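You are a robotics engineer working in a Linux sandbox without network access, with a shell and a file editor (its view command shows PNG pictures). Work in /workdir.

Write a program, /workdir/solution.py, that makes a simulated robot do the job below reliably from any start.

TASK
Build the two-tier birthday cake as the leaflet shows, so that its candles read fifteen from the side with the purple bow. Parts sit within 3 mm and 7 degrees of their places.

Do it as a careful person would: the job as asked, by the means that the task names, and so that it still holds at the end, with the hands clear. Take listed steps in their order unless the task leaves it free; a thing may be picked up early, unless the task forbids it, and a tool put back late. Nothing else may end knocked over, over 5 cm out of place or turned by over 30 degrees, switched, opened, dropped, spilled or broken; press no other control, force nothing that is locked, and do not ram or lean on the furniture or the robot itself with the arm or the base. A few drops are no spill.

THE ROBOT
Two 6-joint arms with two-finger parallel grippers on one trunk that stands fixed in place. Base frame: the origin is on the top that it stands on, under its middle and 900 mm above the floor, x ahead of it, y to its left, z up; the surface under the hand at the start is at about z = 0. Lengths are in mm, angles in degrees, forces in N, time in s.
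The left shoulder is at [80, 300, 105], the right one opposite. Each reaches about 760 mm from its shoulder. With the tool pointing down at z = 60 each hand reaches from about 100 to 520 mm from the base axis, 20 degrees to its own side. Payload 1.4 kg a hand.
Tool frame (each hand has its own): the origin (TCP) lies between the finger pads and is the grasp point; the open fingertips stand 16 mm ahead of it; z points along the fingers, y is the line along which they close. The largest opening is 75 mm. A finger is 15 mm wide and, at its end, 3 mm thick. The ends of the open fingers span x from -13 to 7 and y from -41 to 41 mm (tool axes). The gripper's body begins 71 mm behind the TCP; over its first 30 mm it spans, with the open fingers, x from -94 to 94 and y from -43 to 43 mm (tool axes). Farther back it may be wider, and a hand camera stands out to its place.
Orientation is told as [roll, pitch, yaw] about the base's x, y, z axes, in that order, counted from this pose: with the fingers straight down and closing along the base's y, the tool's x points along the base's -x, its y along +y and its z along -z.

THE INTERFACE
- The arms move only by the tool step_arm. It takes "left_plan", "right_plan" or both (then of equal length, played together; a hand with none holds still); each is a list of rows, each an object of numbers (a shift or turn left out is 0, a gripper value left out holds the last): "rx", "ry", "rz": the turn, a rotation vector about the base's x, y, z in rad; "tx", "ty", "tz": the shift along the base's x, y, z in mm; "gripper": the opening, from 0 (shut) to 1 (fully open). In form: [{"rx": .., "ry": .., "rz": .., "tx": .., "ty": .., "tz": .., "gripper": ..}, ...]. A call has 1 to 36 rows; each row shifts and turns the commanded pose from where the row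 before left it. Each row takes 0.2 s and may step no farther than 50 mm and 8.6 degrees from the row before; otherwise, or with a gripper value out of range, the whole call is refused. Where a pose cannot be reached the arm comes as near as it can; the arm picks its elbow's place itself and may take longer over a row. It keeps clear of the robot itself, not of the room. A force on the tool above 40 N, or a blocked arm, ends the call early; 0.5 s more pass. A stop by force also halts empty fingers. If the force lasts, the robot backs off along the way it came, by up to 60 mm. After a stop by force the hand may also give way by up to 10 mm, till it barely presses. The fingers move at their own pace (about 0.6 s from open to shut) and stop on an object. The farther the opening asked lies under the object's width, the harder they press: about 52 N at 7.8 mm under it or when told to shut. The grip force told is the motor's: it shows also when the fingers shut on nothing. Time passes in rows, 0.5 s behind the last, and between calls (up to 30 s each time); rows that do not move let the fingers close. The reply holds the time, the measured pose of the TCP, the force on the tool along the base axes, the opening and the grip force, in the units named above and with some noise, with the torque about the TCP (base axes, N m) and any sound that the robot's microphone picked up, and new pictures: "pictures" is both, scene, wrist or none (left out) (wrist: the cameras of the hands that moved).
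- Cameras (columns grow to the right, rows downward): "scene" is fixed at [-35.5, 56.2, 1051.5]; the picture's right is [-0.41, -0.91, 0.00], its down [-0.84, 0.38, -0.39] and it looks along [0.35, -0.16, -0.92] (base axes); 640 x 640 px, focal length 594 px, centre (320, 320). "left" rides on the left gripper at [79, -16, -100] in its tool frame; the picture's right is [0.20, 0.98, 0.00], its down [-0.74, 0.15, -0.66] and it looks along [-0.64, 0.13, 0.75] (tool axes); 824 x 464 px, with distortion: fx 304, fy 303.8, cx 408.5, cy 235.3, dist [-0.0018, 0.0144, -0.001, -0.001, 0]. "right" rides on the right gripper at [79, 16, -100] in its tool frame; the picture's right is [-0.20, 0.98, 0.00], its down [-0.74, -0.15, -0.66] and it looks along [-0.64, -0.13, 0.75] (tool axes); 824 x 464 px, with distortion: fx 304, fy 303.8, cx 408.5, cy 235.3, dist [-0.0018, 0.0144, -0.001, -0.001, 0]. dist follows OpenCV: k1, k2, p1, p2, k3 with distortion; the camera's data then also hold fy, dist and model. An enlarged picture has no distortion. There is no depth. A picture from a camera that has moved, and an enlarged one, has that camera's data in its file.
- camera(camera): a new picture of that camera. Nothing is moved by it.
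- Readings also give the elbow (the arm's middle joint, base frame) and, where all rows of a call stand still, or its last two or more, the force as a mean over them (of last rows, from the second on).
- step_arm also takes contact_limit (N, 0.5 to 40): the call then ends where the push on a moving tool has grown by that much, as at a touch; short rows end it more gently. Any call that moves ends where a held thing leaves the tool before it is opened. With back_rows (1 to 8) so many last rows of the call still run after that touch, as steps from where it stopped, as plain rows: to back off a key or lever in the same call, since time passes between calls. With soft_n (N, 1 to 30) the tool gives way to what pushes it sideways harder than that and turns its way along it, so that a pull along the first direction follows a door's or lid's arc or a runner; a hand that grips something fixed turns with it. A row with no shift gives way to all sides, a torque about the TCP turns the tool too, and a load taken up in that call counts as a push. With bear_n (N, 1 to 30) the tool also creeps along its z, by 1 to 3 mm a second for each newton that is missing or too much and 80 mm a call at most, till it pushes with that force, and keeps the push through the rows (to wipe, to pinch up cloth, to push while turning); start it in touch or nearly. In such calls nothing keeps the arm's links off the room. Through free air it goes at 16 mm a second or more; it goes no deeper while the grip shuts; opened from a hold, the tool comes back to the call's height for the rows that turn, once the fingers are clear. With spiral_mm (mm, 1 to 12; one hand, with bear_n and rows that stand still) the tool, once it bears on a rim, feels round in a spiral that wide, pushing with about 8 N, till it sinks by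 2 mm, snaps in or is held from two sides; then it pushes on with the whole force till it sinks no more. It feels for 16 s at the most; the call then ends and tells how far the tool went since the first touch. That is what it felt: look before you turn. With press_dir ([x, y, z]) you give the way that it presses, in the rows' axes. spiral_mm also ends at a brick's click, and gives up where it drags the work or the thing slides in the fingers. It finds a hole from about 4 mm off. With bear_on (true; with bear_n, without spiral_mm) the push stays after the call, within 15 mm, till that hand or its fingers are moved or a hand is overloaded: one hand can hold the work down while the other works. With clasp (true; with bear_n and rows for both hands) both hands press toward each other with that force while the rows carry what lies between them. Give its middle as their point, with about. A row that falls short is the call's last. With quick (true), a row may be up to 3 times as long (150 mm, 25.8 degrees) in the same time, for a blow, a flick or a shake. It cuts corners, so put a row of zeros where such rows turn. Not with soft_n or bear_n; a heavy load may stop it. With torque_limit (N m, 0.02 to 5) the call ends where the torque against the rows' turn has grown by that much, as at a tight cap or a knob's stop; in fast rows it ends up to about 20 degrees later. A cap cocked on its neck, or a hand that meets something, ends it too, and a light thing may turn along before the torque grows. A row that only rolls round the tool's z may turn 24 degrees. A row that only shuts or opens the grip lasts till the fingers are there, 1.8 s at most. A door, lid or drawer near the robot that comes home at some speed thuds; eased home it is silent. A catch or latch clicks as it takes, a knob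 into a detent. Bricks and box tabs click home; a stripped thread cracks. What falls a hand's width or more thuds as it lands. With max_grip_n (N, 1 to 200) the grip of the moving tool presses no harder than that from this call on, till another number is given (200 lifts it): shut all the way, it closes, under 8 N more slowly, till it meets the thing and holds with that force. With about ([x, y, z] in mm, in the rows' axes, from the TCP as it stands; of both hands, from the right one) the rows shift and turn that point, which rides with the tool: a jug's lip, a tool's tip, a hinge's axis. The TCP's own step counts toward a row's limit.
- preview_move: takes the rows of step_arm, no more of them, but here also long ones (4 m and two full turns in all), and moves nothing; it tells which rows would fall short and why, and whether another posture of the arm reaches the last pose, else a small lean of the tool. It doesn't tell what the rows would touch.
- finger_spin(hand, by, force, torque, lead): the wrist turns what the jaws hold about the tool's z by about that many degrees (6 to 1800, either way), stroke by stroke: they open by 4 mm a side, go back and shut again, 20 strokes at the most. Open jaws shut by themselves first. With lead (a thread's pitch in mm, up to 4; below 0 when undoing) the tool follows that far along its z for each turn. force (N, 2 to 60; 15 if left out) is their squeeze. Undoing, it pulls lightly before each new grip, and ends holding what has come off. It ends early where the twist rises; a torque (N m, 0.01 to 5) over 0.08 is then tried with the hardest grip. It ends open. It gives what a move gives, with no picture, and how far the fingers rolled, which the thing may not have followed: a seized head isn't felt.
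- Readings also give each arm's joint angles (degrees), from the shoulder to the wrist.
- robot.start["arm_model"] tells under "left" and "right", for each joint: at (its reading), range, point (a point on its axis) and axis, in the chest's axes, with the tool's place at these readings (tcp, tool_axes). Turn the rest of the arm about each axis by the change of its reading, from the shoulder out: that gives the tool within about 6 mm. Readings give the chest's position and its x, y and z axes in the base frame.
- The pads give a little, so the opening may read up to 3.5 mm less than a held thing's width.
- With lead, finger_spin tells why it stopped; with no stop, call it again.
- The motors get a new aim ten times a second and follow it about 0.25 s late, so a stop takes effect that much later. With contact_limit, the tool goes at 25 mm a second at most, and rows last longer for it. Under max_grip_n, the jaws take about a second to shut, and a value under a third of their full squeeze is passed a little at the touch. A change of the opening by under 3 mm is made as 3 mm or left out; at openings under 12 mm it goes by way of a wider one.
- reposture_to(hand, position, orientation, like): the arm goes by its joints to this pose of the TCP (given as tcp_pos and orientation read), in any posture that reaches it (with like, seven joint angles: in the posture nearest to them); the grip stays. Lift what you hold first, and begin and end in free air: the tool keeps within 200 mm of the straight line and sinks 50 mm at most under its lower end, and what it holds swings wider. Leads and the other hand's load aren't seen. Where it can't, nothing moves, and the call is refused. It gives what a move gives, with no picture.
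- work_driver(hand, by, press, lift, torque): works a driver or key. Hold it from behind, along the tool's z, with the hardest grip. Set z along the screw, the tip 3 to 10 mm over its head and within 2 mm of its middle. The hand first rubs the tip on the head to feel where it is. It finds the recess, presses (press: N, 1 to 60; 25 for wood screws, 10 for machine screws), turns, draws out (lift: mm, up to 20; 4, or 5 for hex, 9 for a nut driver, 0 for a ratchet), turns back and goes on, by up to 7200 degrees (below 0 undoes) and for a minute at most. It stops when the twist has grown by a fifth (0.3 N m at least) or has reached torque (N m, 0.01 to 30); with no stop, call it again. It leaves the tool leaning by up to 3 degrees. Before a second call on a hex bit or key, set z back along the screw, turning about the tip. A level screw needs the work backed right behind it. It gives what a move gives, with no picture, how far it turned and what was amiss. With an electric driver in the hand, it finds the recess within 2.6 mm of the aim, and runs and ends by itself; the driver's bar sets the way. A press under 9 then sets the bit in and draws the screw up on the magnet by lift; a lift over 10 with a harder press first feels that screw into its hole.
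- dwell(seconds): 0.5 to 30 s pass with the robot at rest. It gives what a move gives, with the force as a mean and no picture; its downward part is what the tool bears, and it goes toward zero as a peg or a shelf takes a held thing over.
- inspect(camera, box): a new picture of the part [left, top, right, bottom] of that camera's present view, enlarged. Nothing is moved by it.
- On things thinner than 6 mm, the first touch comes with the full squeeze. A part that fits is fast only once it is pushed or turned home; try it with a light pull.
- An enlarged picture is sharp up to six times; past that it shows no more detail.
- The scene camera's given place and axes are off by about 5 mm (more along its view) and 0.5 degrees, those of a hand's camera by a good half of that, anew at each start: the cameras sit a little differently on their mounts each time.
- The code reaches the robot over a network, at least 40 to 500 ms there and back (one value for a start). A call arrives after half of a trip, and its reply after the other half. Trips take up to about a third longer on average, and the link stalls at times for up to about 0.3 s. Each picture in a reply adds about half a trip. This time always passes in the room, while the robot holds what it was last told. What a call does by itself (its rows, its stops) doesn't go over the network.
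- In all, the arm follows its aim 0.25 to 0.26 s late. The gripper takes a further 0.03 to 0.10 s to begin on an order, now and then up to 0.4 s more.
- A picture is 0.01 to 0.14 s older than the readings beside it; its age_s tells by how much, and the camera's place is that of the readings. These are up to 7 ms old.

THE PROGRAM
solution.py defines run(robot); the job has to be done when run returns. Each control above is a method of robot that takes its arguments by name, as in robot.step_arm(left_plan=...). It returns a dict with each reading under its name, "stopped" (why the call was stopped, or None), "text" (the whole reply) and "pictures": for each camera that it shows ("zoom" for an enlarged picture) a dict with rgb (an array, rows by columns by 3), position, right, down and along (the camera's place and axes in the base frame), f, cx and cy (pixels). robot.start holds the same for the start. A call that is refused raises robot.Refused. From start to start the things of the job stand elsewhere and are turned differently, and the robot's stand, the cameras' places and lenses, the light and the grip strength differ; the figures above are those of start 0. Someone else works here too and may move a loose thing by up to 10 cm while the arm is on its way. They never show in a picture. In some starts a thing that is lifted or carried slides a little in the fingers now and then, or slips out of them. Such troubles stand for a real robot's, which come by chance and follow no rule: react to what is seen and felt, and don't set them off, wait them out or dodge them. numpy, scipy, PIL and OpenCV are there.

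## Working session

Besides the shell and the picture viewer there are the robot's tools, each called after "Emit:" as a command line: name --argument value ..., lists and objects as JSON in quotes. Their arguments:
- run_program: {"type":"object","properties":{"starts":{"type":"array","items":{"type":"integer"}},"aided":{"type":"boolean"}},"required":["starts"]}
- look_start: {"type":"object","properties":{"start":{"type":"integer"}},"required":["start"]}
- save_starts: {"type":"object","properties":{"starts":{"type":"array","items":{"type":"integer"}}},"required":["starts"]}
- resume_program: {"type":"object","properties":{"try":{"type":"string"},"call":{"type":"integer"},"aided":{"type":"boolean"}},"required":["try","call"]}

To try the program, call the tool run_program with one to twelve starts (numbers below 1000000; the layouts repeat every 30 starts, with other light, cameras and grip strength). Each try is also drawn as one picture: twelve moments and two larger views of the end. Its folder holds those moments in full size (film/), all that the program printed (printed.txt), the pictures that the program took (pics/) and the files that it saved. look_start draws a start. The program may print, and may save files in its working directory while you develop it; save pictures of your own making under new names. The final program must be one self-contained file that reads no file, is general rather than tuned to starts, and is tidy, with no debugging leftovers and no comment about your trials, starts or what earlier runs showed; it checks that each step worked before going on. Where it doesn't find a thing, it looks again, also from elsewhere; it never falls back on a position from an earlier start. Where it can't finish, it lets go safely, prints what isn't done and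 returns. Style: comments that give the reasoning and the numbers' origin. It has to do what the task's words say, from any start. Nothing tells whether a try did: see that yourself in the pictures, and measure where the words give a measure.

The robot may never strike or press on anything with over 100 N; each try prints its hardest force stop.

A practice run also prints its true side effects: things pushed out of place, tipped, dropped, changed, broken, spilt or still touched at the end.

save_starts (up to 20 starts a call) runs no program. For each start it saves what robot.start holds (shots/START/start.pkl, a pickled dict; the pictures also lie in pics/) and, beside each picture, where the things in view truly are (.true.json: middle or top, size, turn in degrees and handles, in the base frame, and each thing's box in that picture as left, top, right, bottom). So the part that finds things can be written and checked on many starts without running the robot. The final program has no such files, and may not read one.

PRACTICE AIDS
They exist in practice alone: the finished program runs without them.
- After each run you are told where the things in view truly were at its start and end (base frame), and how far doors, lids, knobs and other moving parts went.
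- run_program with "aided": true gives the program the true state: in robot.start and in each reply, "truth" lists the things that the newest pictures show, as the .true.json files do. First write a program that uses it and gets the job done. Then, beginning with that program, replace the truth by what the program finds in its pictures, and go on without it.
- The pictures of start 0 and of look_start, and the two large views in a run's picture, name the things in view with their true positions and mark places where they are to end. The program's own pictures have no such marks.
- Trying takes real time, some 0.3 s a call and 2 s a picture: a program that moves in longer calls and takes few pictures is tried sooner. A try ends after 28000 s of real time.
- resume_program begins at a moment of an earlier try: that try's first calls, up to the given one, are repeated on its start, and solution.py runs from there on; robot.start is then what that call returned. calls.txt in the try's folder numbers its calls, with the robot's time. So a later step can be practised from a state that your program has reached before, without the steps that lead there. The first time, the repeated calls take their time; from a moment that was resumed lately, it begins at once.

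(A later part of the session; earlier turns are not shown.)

```bash
cd /workdir; ls; ls runs | tail -15; for s in 72 76 80 73 77 81 78 66 82 79 75 83; do echo "== $s"; grep "SHUT\|lost\|shot dwelt" runs/016_start$s/log.txt | cut -c1-260; done
```

```text
__pycache__
build
build.py
cal0.py
cal1.py
cm.py
dv.py
exp
fitk.py
g0.py
kin0.py
lg.py
mont.py
pics
rect.py
rp.py
runs
shots
solution.py
src
start0
surv.py
tmp
tr.py
015_start70
015_start71
015_start74
016_start66
016_start72
016_start73
016_start75
016_start76
016_start77
016_start78
016_start79
016_start80
016_start81
016_start82
016_start83
== 72
[42 t90 c4] SHUT 8.9 7 200 [(10.1, 5.4), (9.9, 5.5), (9.9, 4.9), (9.9, 4.5), '|', (9.9, 4.4), (9.9, 5.5), (9.9, 4.8), (9.9, 4.5), (9.9, 4.7)]
[48 t104 c4] shot dwelt r 9.9 3.8 [ 335. -321.  130.] [([334.0, -324.0, 88.0], 1, -95.0)]
[67 t127 c4] SHUT 8.7 7 200 [(10.7, 7.3), (10.4, 4.9), (10.1, 4.7), (10.1, 4.1), '|', (9.9, 8.2), (9.6, 7.1), (9.6, 7.1), (9.6, 7.2), (9.6, 7.1)]
[73 t142 c4] shot dwelt r 9.6 7.1 [ 334. -320.  131.] [([331.0, -322.0, 90.0], 1, -95.0)]
[92 t165 c4] SHUT 8.5 7 200 [(9.9, 5.6), (9.9, 5.0), (9.9, 4.7), (9.9, 4.1), '|', (9.6, 8.6), (9.6, 7.9), (9.3, 8.5), (9.3, 7.4), (9.3, 7.3)]
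[98 t180 c5] shot dwelt r 9.3 7.4 [ 332. -319.  131.] [([330.0, -322.0, 90.0], 1, -96.0)]
[117 t204 c5] SHUT 8.3 7 200 [(10.1, 3.5), (10.1, 4.0), (10.1, 3.8), (10.1, 3.8), '|', (9.6, 11.9), (9.3, 10.2), (9.0, 9.4), (9.3, 5.5), (9.3, 5.8)]
[123 t219 c5] shot dwelt r 9.3 6.4 [ 331. -318.  132.] [([329.0, -320.0, 91.0], 1, -97.0)]
[142 t241 c5] SHUT 8.1 7 200 [(9.9, 15.8), (9.3, 5.9), (9.3, 5.7), (9.3, 5.1), '|', (9.3, 5.5), (9.3, 5.3), (9.3, 6.6), (9.3, 5.5), (9.3, 5.6)]
[148 t256 c5] shot dwelt r 9.3 4.8 [ 330. -320.  129.] [([326.0, -320.0, 89.0], 1, -101.0)]
== 76
[42 t101 c5] SHUT 8.9 7 200 [(10.9, 15.8), (10.7, 3.9), (10.7, 3.9), (10.7, 4.6), '|', (9.6, 10.8), (9.6, 5.4), (9.6, 5.6), (9.6, 5.4), (9.6, 5.9)]
[48 t117 c5] shot dwelt r 9.6 5.6 [ 331. -330.  125.] [([332.0, -331.0, 91.0], 1, -88.0)]
[67 t144 c5] SHUT 8.7 7 200 [(10.7, 16.9), (10.1, 4.8), (10.1, 5.2), (10.1, 5.4), '|', (9.5, 4.8), (9.6, 5.5), (9.6, 6.1), (9.8, 5.5), (9.8, 5.2)]
[73 t160 c5] shot dwelt r 9.5 5.3 [ 327. -329.  125.] [([328.0, -330.0, 92.0], 1, -89.0)]
[93 t188 c5] SHUT 8.5 7 200 [(10.3, 16.6), (9.8, 3.1), (9.8, 3.3), (9.9, 3.2), '|', (9.5, 7.9), (9.4, 7.5), (9.2, 7.2), (9.2, 7.2), (9.2, 7.0)]
[99 t204 c6] shot dwelt r 9.2 6.8 [ 321. -333.  127.] [([319.0, -331.0, 93.0], 2, -90.0)]
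[117 t232 c6] lost
[135 t256 c6] SHUT 8.1 7 200 [(8.7, 0.0), (8.7, 0.1), (8.7, 0.1), (8.7, 0.1), '|', (8.7, 0.1), (8.7, 0.1), (8.7, 0.0), (8.7, 0.0), (8.7, 0.1)]
[141 t272 c6] shot dwelt r 8.7 0.1 [ 332. -334.  137.] [([320.0, -326.0, 73.0], 0, -89.0)]
== 80
[42 t99 c5] SHUT 8.9 7 200 [(10.8, 18.6), (10.2, 4.0), (10.2, 4.2), (10.2, 5.3), '|', (9.6, 8.2), (9.6, 7.6), (9.6, 7.1), (9.6, 6.7), (9.6, 7.4)]
[48 t115 c5] shot dwelt r 9.6 7.0 [ 328. -407.  123.] [([325.0, -409.0, 85.0], 1, -88.0)]
[67 t141 c5] SHUT 8.7 7 200 [(10.2, 3.2), (10.2, 3.2), (10.2, 3.8), (10.2, 3.4), '|', (9.6, 8.6), (9.6, 7.3), (9.6, 7.5), (9.6, 7.0), (9.6, 7.8)]
[73 t157 c5] shot dwelt r 9.6 6.6 [ 326. -407.  126.] [([323.0, -409.0, 89.0], 1, -89.0)]
[92 t184 c5] SHUT 8.5 7 200 [(9.9, 4.2), (9.9, 4.3), (10.2, 4.3), (10.2, 4.3), '|', (9.3, 10.3), (9.0, 8.8), (9.0, 8.9), (9.0, 9.3), (9.0, 8.8)]
[93 t186 c5] lost
[114 t213 c6] SHUT 8.3 7 200 [(8.4, 0.0), (8.4, 0.2), (8.4, 0.1), (8.4, 0.2), '|', (8.4, 0.1), (8.4, 0.1), (8.4, 0.0), (8.4, 0.1), (8.4, 0.0)]
[120 t229 c6] shot dwelt r 8.4 0.1 [ 337. -420.  148.] [([318.0, -407.0, 73.0], 0, -92.0)]
[141 t258 c6] SHUT 8.1 7 200 [(7.2, 0.1), (7.2, 0.1), (7.2, 0.1), (7.2, 0.1), '|', (7.2, 0.2), (7.2, 0.1), (7.2, 0.1), (7.2, 0.3), (7.2, 0.6)]
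[147 t273 c6] shot dwelt r 7.2 0.1 [ 334. -416.  145.] [([319.0, -406.0, 73.0], 0, -93.0)]
== 73
[42 t87 c5] SHUT 8.5 7 8.5 [(10.1, 2.8), (10.1, 3.5), (10.1, 3.9), (10.1, 4.4), '|', (10.4, 5.0), (10.4, 4.9), (10.4, 5.2), (10.4, 5.2), (10.4, 5.1)]
[48 t101 c5] shot dwelt r 9.7 4.4 [ 330. -341.  127.] [([332.0, -347.0, 86.0], 1, -89.0)]
[69 t124 c5] SHUT 8.5 7 10 [(10.1, 3.3), (10.1, 3.8), (10.1, 3.4), (10.1, 3.5), '|', (9.7, 8.6), (9.4, 7.3), (9.4, 7.3), (9.4, 8.0), (9.4, 7.1)]
[75 t138 c6] shot dwelt r 9.4 7.3 [ 330. -337.  129.] [([332.0, -344.0, 90.0], 1, -90.0)]
[94 t160 c6] SHUT 8.5 7 13 [(10.4, 19.9), (9.7, 3.9), (10.1, 4.1), (10.1, 4.7), '|', (9.4, 8.9), (9.4, 8.3), (9.4, 8.5), (9.4, 7.8), (9.4, 7.9)]
[100 t174 c6] shot dwelt r 9.4 7.9 [ 327. -338.  128.] [([329.0, -344.0, 89.0], 1, -89.0)]
[119 t195 c6] SHUT 8.1 7 10 [(9.7, 4.1), (9.7, 3.4), (9.7, 3.8), (9.7, 3.7), '|', (9.4, 9.8), (9.4, 8.7), (9.4, 8.2), (9.0, 7.5), (9.0, 8.1)]
[125 t209 c6] shot dwelt r 9.0 7.7 [ 325. -335.  126.] [([326.0, -340.0, 87.0], 1, -90.0)]
[144 t231 c6] SHUT 8.1 7 13 [(10.1, 6.0), (10.1, 4.5), (9.7, 4.2), (9.7, 4.2), '|', (9.4, 8.4), (9.4, 8.4), (9.0, 7.8), (9.0, 8.0), (9.0, 7.7)]
[150 t245 c6] shot dwelt r 9.0 7.9 [ 323. -334.  125.] [([324.0, -339.0, 87.0], 1, -90.0)]
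== 77
[43 t88 c4] SHUT 8.5 7 8.5 [(10.5, 6.5), (10.2, 5.3), (10.2, 5.5), (10.2, 5.2), '|', (10.2, 4.9), (10.2, 4.8), (10.2, 4.0), (10.2, 4.5), (10.2, 4.1)]
[49 t103 c4] shot dwelt r 9.3 6.5 [ 329. -344.  122.] [([329.0, -346.0, 89.0], 1, -94.0)]
[68 t124 c4] SHUT 8.5 7 10 [(9.9, 3.4), (9.9, 4.6), (9.9, 4.6), (9.9, 4.7), '|', (9.6, 8.0), (9.3, 7.1), (9.3, 6.7), (9.3, 6.6), (9.3, 6.9)]
[74 t139 c4] shot dwelt r 9.3 6.5 [ 329. -346.  120.] [([327.0, -347.0, 89.0], 1, -94.0)]
[93 t160 c5] SHUT 8.5 7 13 [(10.5, 18.1), (9.6, 3.8), (9.6, 4.2), (9.9, 3.7), '|', (9.6, 9.2), (9.3, 7.9), (9.3, 7.8), (9.3, 7.7), (9.3, 7.1)]
[99 t174 c5] shot dwelt r 9.0 7.0 [ 325. -350.  118.] [([322.0, -350.0, 90.0], 1, -95.0)]
[118 t195 c5] SHUT 8.1 7 10 [(9.9, 14.8), (9.6, 4.4), (9.6, 4.2), (9.6, 4.0), '|', (9.3, 8.2), (9.0, 8.3), (9.0, 7.6), (9.0, 7.3), (9.0, 7.7)]
[124 t210 c5] shot dwelt r 9.0 6.8 [ 324. -350.  118.] [([322.0, -350.0, 89.0], 1, -95.0)]
[143 t232 c5] SHUT 8.1 7 13 [(9.9, 4.7), (9.6, 4.2), (9.9, 5.0), (9.9, 5.0), '|', (9.0, 10.7), (9.0, 5.7), (9.0, 6.3), (9.0, 5.1), (9.0, 5.9)]
[149 t246 c5] shot dwelt r 9.0 5.7 [ 321. -350.  120.] [([319.0, -349.0, 92.0], 1, -96.0)]
== 81
== 78
[37 t85 c5] SHUT 8.5 7.9 0 [(9.9, 7.5), (9.7, 6.7), (9.7, 6.2), (9.7, 6.2)]
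[43 t99 c5] shot dwelt r 9.7 6.1 [ 315. -324.  134.] [([314.0, -326.0, 89.0], 2, -86.0)]
[58 t118 c6] SHUT 8.1 7.9 0 [(10.1, 7.0), (9.7, 6.3), (9.7, 6.3), (9.7, 6.4)]
[64 t132 c6] shot dwelt r 9.7 6.5 [ 312. -321.  135.] [([311.0, -325.0, 90.0], 2, -87.0)]
[79 t150 c6] SHUT 8.1 7.9 0 [(10.3, 5.7), (10.1, 6.0), (10.1, 5.4), (10.1, 5.7)]
[85 t164 c6] shot dwelt r 9.7 4.9 [ 311. -320.  134.] [([311.0, -323.0, 88.0], 1, -87.0)]
[99 t181 c6] SHUT 7.6 7.9 0 [(10.1, 7.2), (9.9, 6.5), (9.7, 5.5), (9.7, 5.8)]
[105 t195 c6] shot dwelt r 9.7 5.1 [ 309. -320.  134.] [([308.0, -323.0, 89.0], 1, -90.0)]
[120 t214 c6] SHUT 7.6 7.9 0 [(10.1, 7.3), (9.7, 5.9), (9.7, 6.4), (9.7, 5.8)]
[126 t228 c6] shot dwelt r 9.7 5.8 [ 315. -315.  137.] [([315.0, -320.0, 91.0], 1, -91.0)]
== 66
[37 t82 c5] SHUT 8.5 7.9 0 [(10.9, 5.1), (10.5, 3.9), (10.5, 3.6), (10.5, 3.6)]
[43 t97 c5] shot dwelt r 9.8 4.6 [ 333. -422.  134.] [([333.0, -421.0, 82.0], 0, -95.0)]
[57 t113 c5] SHUT 8.1 7.9 0 [(10.5, 5.8), (10.1, 4.6), (10.1, 3.6), (10.1, 3.7)]
[63 t128 c5] shot dwelt r 9.8 3.6 [ 331. -422.  133.] [([329.0, -419.0, 83.0], 2, -100.0)]
[77 t144 c5] SHUT 8.1 7.9 0 [(10.9, 7.8), (10.5, 5.9), (9.4, 22.6), (8.6, 18.6)]
[78 t145 c5] lost
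== 82
[37 t79 c4] SHUT 8.5 7.9 0 [(11.1, 8.0), (10.8, 6.3), (10.5, 5.0), (9.3, 22.5)]
[38 t80 c4] lost
[51 t95 c4] lost
[62 t108 c5] lost
[73 t120 c5] lost
[84 t133 c5] lost
== 79
[42 t94 c6] SHUT 8.3 6 7.9 [(10.6, 3.3), (10.6, 3.4), (10.6, 3.6), (10.6, 3.9), '|', (10.6, 3.6), (10.6, 4.1), (10.6, 3.8), (10.6, 4.0), (10.6, 3.7)]
[48 t109 c6] shot dwelt r 9.9 4.1 [ 328. -475.  124.] [([328.0, -476.0, 84.0], 1, -93.0)]
[67 t134 c6] SHUT 7.6 6 7.9 [(10.3, 4.3), (10.6, 4.9), (10.6, 4.8), (10.6, 4.7), '|', (10.6, 4.9), (10.6, 5.1), (10.6, 4.6), (10.6, 4.2), (10.6, 4.0)]
[73 t148 c6] shot dwelt r 9.9 4.0 [ 325. -476.  127.] [([324.0, -477.0, 87.0], 1, -98.0)]
[93 t173 c6] SHUT 8.1 7.5 9 [(10.3, 5.3), (10.3, 4.8), (10.3, 4.2), (10.3, 3.8), '|', (9.9, 9.1), (9.5, 8.1), (9.5, 7.1), (9.5, 6.9), (9.5, 7.1)]
[99 t188 c6] shot dwelt r 9.5 6.7 [ 322. -474.  127.] [([321.0, -474.0, 89.0], 1, -98.0)]
[119 t214 c6] SHUT 7.6 7.5 9 [(9.5, 5.0), (9.5, 5.2), (9.5, 5.6), (9.5, 5.0), '|', (9.5, 5.1), (9.5, 5.4), (9.5, 5.5), (9.5, 5.9), (9.5, 5.1)]
[125 t229 c6] shot dwelt r 9.5 4.9 [ 323. -478.  128.] [([321.0, -477.0, 91.0], 1, -99.0)]
[146 t256 c7] SHUT 8.3 7 -10 [(9.5, 3.9), (9.5, 4.2), (9.9, 4.5), (9.9, 4.8), '|', (9.1, 8.7), (9.1, 8.1), (9.1, 7.8), (9.1, 8.1), (9.1, 7.9)]
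[152 t272 c7] shot dwelt r 9.1 6.7 [ 318. -474.  128.] [([315.0, -470.0, 96.0], 3, -101.0)]
== 75
[42 t94 c5] SHUT 8.3 6 7.9 [(10.6, 2.9), (10.6, 3.8), (10.6, 3.6), (10.6, 3.1), '|', (10.6, 3.9), (10.6, 4.3), (10.6, 3.8), (10.6, 5.0), (10.2, 5.0)]
[48 t109 c5] shot dwelt r 9.9 4.3 [ 329. -411.  129.] [([327.0, -412.0, 86.0], 1, -95.0)]
[67 t133 c5] SHUT 7.6 6 7.9 [(10.2, 2.6), (10.6, 4.4), (10.2, 4.2), (10.6, 4.7), '|', (10.6, 4.1), (10.6, 4.4), (10.6, 3.9), (10.6, 4.4), (10.6, 4.5)]
[73 t148 c6] shot dwelt r 9.9 3.6 [ 329. -410.  129.] [([327.0, -411.0, 86.0], 1, -99.0)]
[87 t167 c6] lost
== 83
[42 t101 c5] SHUT 8.3 6 7.9 [(10.3, 4.2), (10.3, 4.7), (10.5, 5.2), (10.5, 5.7), '|', (10.5, 4.8), (10.5, 5.6), (10.5, 5.4), (10.5, 5.0), (10.5, 5.7)]
[48 t118 c5] shot dwelt r 9.9 4.1 [ 316. -320.  123.] [([318.0, -324.0, 86.0], 1, -92.0)]
[67 t145 c5] SHUT 7.6 6 7.9 [(10.5, 4.3), (10.3, 4.1), (10.5, 4.9), (10.5, 5.0), '|', (10.5, 4.5), (10.5, 4.8), (10.5, 4.1), (10.5, 4.2), (10.5, 3.9)]
[73 t160 c5] shot dwelt r 9.9 4.0 [ 314. -320.  123.] [([315.0, -324.0, 86.0], 1, -96.0)]
[88 t183 c5] lost
[106 t208 c6] SHUT 7.6 7.5 9 [(9.2, 4.9), (9.2, 4.4), (9.2, 4.4), (9.2, 3.8), '|', (8.6, 8.8), (8.4, 7.1), (8.4, 7.0), (8.4, 6.5), (8.4, 7.5)]
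[112 t224 c6] shot dwelt r 8.4 6.6 [ 308. -319.  122.] [([309.0, -325.0, 90.0], 1, -96.0)]
[124 t243 c6] lost
```

```bash
cd /workdir; cat exp/x4.py; wc -l src/*.py; cat src/f_move.py
```

```text
SETS=[[(8.9,7,200),(8.7,7,200),(8.5,7,200),(8.3,7,200),(8.1,7,200)],[(8.5,7,8.5),(8.5,7,10),(8.5,7,13),(8.1,7,10),(8.1,7,13)],
      [(8.5,7.9,0),(8.1,7.9,0),(8.1,7.9,0),(7.6,7.9,0),(7.6,7.9,0)],[(8.3,6,7.9),(7.6,6,7.9),(8.1,7.5,9),(7.6,7.5,9),(8.3,7,-10)]]
SURVEY.pop('left')
def _run(robot):
    s=int(os.getcwd().split('start')[-1]);kind=s%4
    Lookout.find_bow=Lookout.cover=Lookout.find_missing=lambda *a:None
    job=Job(robot);job.eyes.survey();w=job.world;rig=job.rig;sm=w.named(SMALL_CAKE)[0];g=Grips.of(SMALL_CAKE);h='right';arm=job.arms[h]
    lean=np.degrees(np.arccos(-g.T[:,0,2,2]));seat=sm.T@pose()
    p=best_grip(sm,h,g,pick_costs(w,h,sm,g,sm.T)+np.where(np.abs(lean-30)<1,0,50)[:,None]+20*(((sm.T@g.T)[...,0,2])<0.3));print(fplan(p))
    def tool(b): return sm.T@p.grip@pose((0,0,-b))
    def shot(tag,hand=h):
        v=rig.picture(hand);r=LOG.L[-1][2];t=[t for t in r['truth'] if t['name']=='small pink cake']
        vv=rig.views;rig.views=[];dump(w,f'w{len(LOG.L)-1}.pkl');rig.views=vv
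        print('shot',tag,hand[0],r[h+'_gripper_width'],r[h+'_finger_force'],np.round(r[h+'_tcp_pos']),[(x['centre'],x['tilt'],x['yaw']) for x in t])
    rig.go(h,w.readings_for(h,tool(BACK)),26,[UNSEEN.at(pose((0,0,-30)))])
    def watch(n):
        f=[(arm.state.width,arm.squeeze)]
        for _ in range(n): arm.send(np.zeros((1,6)));f.append((arm.state.width,arm.squeeze))
        return f
    for ask,most,more in SETS[kind]:
        try:
            w.loosen(sm,(2,2,.3,.2,.2,2))
            for b in (BACK/2,0):
                job.eyes.look(h,sm);arm.slide(tool(b),26);arm.settle(tool(b),np.zeros(3),np.diag([1,1,.7,25,25,25]),2.5 if b else 1.5,3)
            shot('free');T0=sm.T.copy();start=arm.tool
            arm.open_to(15.5)
            arm.send(np.zeros((2,6)),ask,max_grip_n=most);f=watch(3)
            if more: arm.send(np.zeros((1,6)),ask if more<0 else None,max_grip_n=abs(more));f+=['|']+watch(4)
            print('SHUT',ask,most,more,f);w.hand_to(sm,h)
            arm.slide(shifted(arm.tool,16*UP),step=5);up=arm.tool
            for d in (1,-1,0): arm.slide(shifted(up,(0,12*d,0)),step=12,rest=0)
            LOG.dwell(seconds=8);shot('dwelt')
            arm.slide(shifted(start,-1*UP),step=5)
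        except Setback as e: print('lost')
        if sm.hand: w.hand_to(sm,None)
        sm.T=T0;arm.shift_joints(np.zeros(6));arm.send(np.zeros((3,6)),26,max_grip_n=200);arm.slide(tool(BACK))
    job.eyes.look(h,sm);shot('free')
   181 src/a_geo.py
   231 src/b_shapes.py
   436 src/c_vision.py
   319 src/d_find.py
   164 src/e_plan.py
   231 src/e_take.py
   236 src/f_move.py
   180 src/g_look.py
   318 src/h_job.py
  2296 total
# ---------------------------------------------------------------- moving

class Setback(Exception):
    """A step did not work. What follows is to look again and plan anew."""


class Astray(Setback):
    """A thing is not where or how it was thought to be."""

    def __init__(self, thing, message):
        super().__init__(message)
        self.thing = thing


GENTLE = [8.0, 9.5]
# Measured by comparing aims with readings: a joint yields by SAG for each N m that its motor does
# not expect, and stays put till its aim is ahead by FRICTION and 18 % of what its load would yield.
SAG = np.array([0.7, 0.7, 0.7, 1.8, 5.7, 5.7]) * DEG
FRICTION = np.array([0.35, 0.25, 0.28, 0.65, 0.6, 0.66]) * DEG
JOINT_SETS = [list(s) for n in (1, 2, 3, 6) for s in itertools.combinations(range(6), n)]


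def tool_reading(reply, hand):
    R = Rotation.from_euler("xyz", reply[hand + "_orientation"], degrees=True).as_matrix()
    return pose(reply[hand + "_tcp_pos"], R @ TOOL_DOWN)


def steps_of(poses):
    """The shifts and turns, in the base's axes, that lead from each pose to the next."""
    turns = Rotation.from_matrix(poses[1:, :3, :3] @ poses[:-1, :3, :3].transpose(0, 2, 1)).as_rotvec()
    return np.hstack([np.diff(poses[:, :3, 3], axis=0), turns])


def rows_of(steps):
    return [dict(zip(("tx", "ty", "tz", "rx", "ry", "rz"), map(float, step))) for step in steps]


def rows_needed(steps):
    """In rows of 47 mm and 8.2 degrees: a little under the interface's limits."""
    return np.maximum(np.linalg.norm(steps[:, :3], axis=1) / 47, np.linalg.norm(steps[:, 3:], axis=1) / (8.2 * DEG))


class Arm:
    """One arm: it turns wanted joint readings into rows, and makes up for the joints' friction."""

    def __init__(self, rig, hand):
        self.rig, self.hand, self.aim = rig, hand, tool_reading(rig.robot.start, hand)
        self.lead, self.travel, self.bias, self.squeeze = np.zeros(6), np.zeros(6), np.zeros(6), 0.0

    @property
    def load(self):
        return sum(MASS[t.shape] for t in self.rig.world.things if t.hand == self.hand)

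    @property
    def state(self):
        return self.rig.world.arms[self.hand]

    @property
    def tool(self):
        return self.rig.world.tool(self.hand)

    def send(self, steps, width=None, **options):
        for first in range(0, len(steps), 36):
            rows = rows_of(steps[first:first + 36])
            if width is not None:
                rows[0]["gripper"] = float(np.clip(width / 75, 0, 1))
            reply = self.rig.robot.step_arm(**{self.hand + "_plan": rows}, **options)
            self.rig.read(reply)
            if reply["stopped"] or "out of reach" in reply["text"]:
                self.take_bearings(reply)
                raise Setback(f"the {self.hand} arm stopped: {reply['stopped'] or 'out of reach'}")

    def take_bearings(self, reply):
        """After a stop the aim is the measured pose. After a shortfall it has to be made so."""
        self.aim, self.lead, self.bias = tool_reading(reply, self.hand), np.zeros(6), np.zeros(6)
        if not reply["stopped"]:
            self.rig.world.shunned[self.hand].append(self.state.q)
            with contextlib.suppress(self.rig.robot.Refused):
                self.rig.read(self.rig.robot.reposture_to(
                    hand=self.hand, position=reply[self.hand + "_tcp_pos"], orientation=reply[self.hand + "_orientation"],
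                    like=reply[self.hand + "_joint angles"]))

    def follow(self, path, width=None, rest=1):
        """Goes through readings, a row for each, with each joint's aim ahead by its friction."""
        aims, before = [], self.state.q
        for q in path:
            self.lead = np.clip(self.lead + (q - before) / (0.1 * DEG), -1, 1)
            self.travel = np.clip(self.travel + (q - before) / (0.5 * DEG), -1, 1)
            weight = weight_torques(q, self.load)
            friction = FRICTION + 0.18 * SAG * np.abs(weight) + self.bias
            aim = q + friction * self.lead - SAG * (weight - 0.96 * weight_torques(q, 0))
            aims.append(np.clip(aim, JOINT_MIN + DEG, JOINT_MAX - DEG))
            before = q
        poses = np.concatenate([self.aim[None], forward(self.hand, np.array(aims))])
        steps = steps_of(poses)
        parts = np.maximum(np.ceil(rows_needed(steps)), 1).astype(int)
        self.aim = poses[-1]
        self.send(np.vstack([np.repeat(steps / parts[:, None], parts, axis=0), np.zeros((rest, 6))]), width)

    def path_along(self, legs, pace=1.0):
        """A route's readings row by row, easing into and out of each leg so that no corner is cut."""
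        path = []
        for leg in legs:
            count = max(1.5 * rows_needed(steps_of(forward(self.hand, leg))).max() * (len(leg) - 1),
                        np.abs(leg[-1] - leg[0]).max() / (8 * DEG))
            u = np.linspace(0, 1, int(count / pace) + 3)[1:]
            at = (u - 0.5 * np.sin(2 * np.pi * u) / (2 * np.pi)) * (len(leg) - 1)
            path.append(np.array([np.interp(at, range(len(leg)), joint) for joint in leg.T]).T)
        return np.vstack(path)

    def may_follow(self, path):
        """Asks the robot, which has its own idea of how near an arm may come to the rest of it."""
        path = path[np.linspace(0, len(path) - 1, min(len(path), 36)).astype(int)]
        rows = rows_of(steps_of(np.concatenate([self.aim[None], forward(self.hand, path)])))
        try:
            short = re.search(r"fall short: row (\d+)", self.rig.robot.preview_move(**{self.hand + "_plan": rows})["text"])
        except self.rig.robot.Refused:
            return True
        if short:
            self.rig.world.shunned[self.hand].append(path[int(short[1]) - 1])
        return not short

    def readings_for(self, tool):
        """The readings at a nearby pose of the tool, with the play that the way there takes up."""
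        world, q = self.rig.world, self.state.q
        for _ in range(2):
            q = world.readings_for(self.hand, tool, self.load,
                                   np.clip(self.travel + (q - self.state.q) / (0.5 * DEG), -1, 1), 1)
        return q

    def slide(self, goal, width=None, step=9.0, rest=1):
        """Takes the tool straight to a pose, `step` mm a row."""
        start = self.tool
        twist = to_twist(inv(start) @ goal)
        count = int(max(np.linalg.norm(twist[:3]), 200 * np.linalg.norm(twist[3:])) / step) + 1
        self.follow(self.readings_for(start @ from_twist(np.linspace(0, 1, count + 1)[1:, None] * twist)), width, rest=rest)

    def shift_joints(self, change):
        """Moves some joints a little. The others are eased off their friction, so that they stay."""
        wanted, moved = self.state.q + change, change != 0
        self.lead = np.where(moved, np.sign(change), 0.3 * self.lead)
        self.follow([wanted])
        return (wanted - self.state.q) * np.sign(change)

    def effects(self, point):
        """6 x 6: how each joint shifts a point of the tool and turns the tool, in the base's axes."""
        return joint_twists(self.hand, self.rig.world.true_joints(self.hand, self.state), pose(apply(self.tool, point[None])[0]))

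    def settle(self, goal, point, weights, within, tries):
        """Corrects the tool's pose till the weighted miss of a point on it is `within` of its goal.

        A joint that is moved lands some 0.2 degrees off, so the fewest that will do are moved.
        """
        for left in range(tries, -1, -1):
            miss = weights @ steps_of(np.array([self.tool @ pose(point), goal @ pose(point)]))[0]
            if np.linalg.norm(miss) < within or not left:
                return np.linalg.norm(miss)
            J, changes = weights @ self.effects(point), np.zeros((len(JOINT_SETS), 6))
            for change, joints in zip(changes, JOINT_SETS):
                change[joints] = np.linalg.solve(J[:, joints].T @ J[:, joints] + 100 * np.eye(len(joints)), J[:, joints].T @ miss)
            expected = ((changes @ J.T - miss) ** 2).sum(1) + (0.12 * DEG) ** 2 * (changes != 0) @ (J ** 2).sum(0)
            short = self.shift_joints(changes[expected.argmin()])
            self.bias = np.clip(self.bias + 0.5 * short, -0.4 * DEG, 0.5 * DEG)

    def poke(self, goal, tip, lever, within):
        """Takes a held part's tip 6 mm past its goal at a hole's mouth, from 4 mm above.

        Only the shoulder makes that stroke, so that the other joints' friction keeps the aim
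        true; its arc is allowed for. lever: how far from the tip a turn's error tells.
        """
        arc = self.effects(tip)[:3, 1]
        weights = np.diag([1, 1, 0.3, lever, lever, lever])
        weights[:2, 2] = -arc[:2] / arc[2]
        self.settle(shifted(goal, 4 * arc / arc[2]), tip, weights, within, 8)
        above = apply(self.tool, tip[None])[0, 2] - apply(goal, tip[None])[0, 2]
        self.shift_joints(np.eye(6)[1] * -(above + 6) / arc[2])

    def open_to(self, width):
        self.send(np.zeros((2, 6)), width)

    def shut(self, gently):
        """The small cake's dowel slips out under 6 N, and the cake is dented from 12 N on."""
        self.send(np.zeros((6, 6)), GENTLE[0] if gently else 0, max_grip_n=GENTLE[1] if gently else 25)

    def holds(self):
        return self.state.width > 0.8 and self.squeeze > 1.5


class Rig:
    """Both arms with their cameras, and the filter that they feed."""

    def __init__(self, robot):
        self.robot, self.arms = robot, {}
        self.world = World({hand: ArmState(inverse(hand, tool_reading(robot.start, hand)), np.zeros(6),
                                           robot.start[hand + "_gripper_width"]) for hand in HANDS})
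        self.arms = {hand: Arm(self, hand) for hand in HANDS}
        self.views = [View(hand, robot.start["pictures"][hand], self.world.arms) for hand in HANDS]

    def read(self, reply):
        for hand, arm in self.arms.items():
            arm.squeeze = reply[hand + "_finger_force"]
            self.world.arm_moved(hand, ArmState(inverse(hand, tool_reading(reply, hand)), arm.travel,
                                                reply[hand + "_gripper_width"], arm.load))

    def picture(self, hand):
        # A row that stands still lets the arm come to rest, and gives readings along with the picture.
        reply = self.robot.step_arm(**{hand + "_plan": [{"tx": 0}]}, pictures="wrist")
        self.read(reply)
        self.views = self.views[-35:] + [View(hand, reply["pictures"][hand], self.world.arms)]
        return self.views[-1]

    def space(self, hand, extra=()):
        other = OTHER[hand]
        return Space(self.world, hand, others=[self.world.arm_solids(other, self.world.arms[other]), *extra])

    def go(self, hand, q, width=None, extra=(), ask=True):
        """Takes an arm to readings q by a clear route. With `ask`, the other arm makes way if need be."""
        arm = self.arms[hand]
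        level = any(t.hand == hand and t.shape is SMALL_CAKE for t in self.world.things)
        wide, alone = max(arm.state.width, width or 0), Space(self.world, hand, others=list(extra))
        for attempt in range(4):
            if ask and (attempt or self.space(hand, extra).gap(q[None], wide)[0] < alone.gap(q[None], wide, MARGIN)[0] - 2):
                self.make_way(OTHER[hand], extra)
            space = self.space(hand, extra)
            legs = (level_route(space, wide, arm.tool, self.world.chain_at(hand, q, space.load)[0]) if level
                    else route(space, wide, arm.state.q, q))
            if legs is not None and arm.may_follow(path := arm.path_along(legs, 0.5 if level else 1)):
                arm.bias = np.zeros(6)
                return arm.follow(path, width)
            if legs is None and (attempt or not ask):
                break
        raise Setback(f"no clear route for the {hand} arm")

    def make_way(self, hand, extra=()):
        if not any(t.hand == hand for t in self.world.things) and np.abs(self.world.arms[hand].q - PARK[hand]).max() > 5 * DEG:
            self.go(hand, PARK[hand], extra=extra, ask=False)
```

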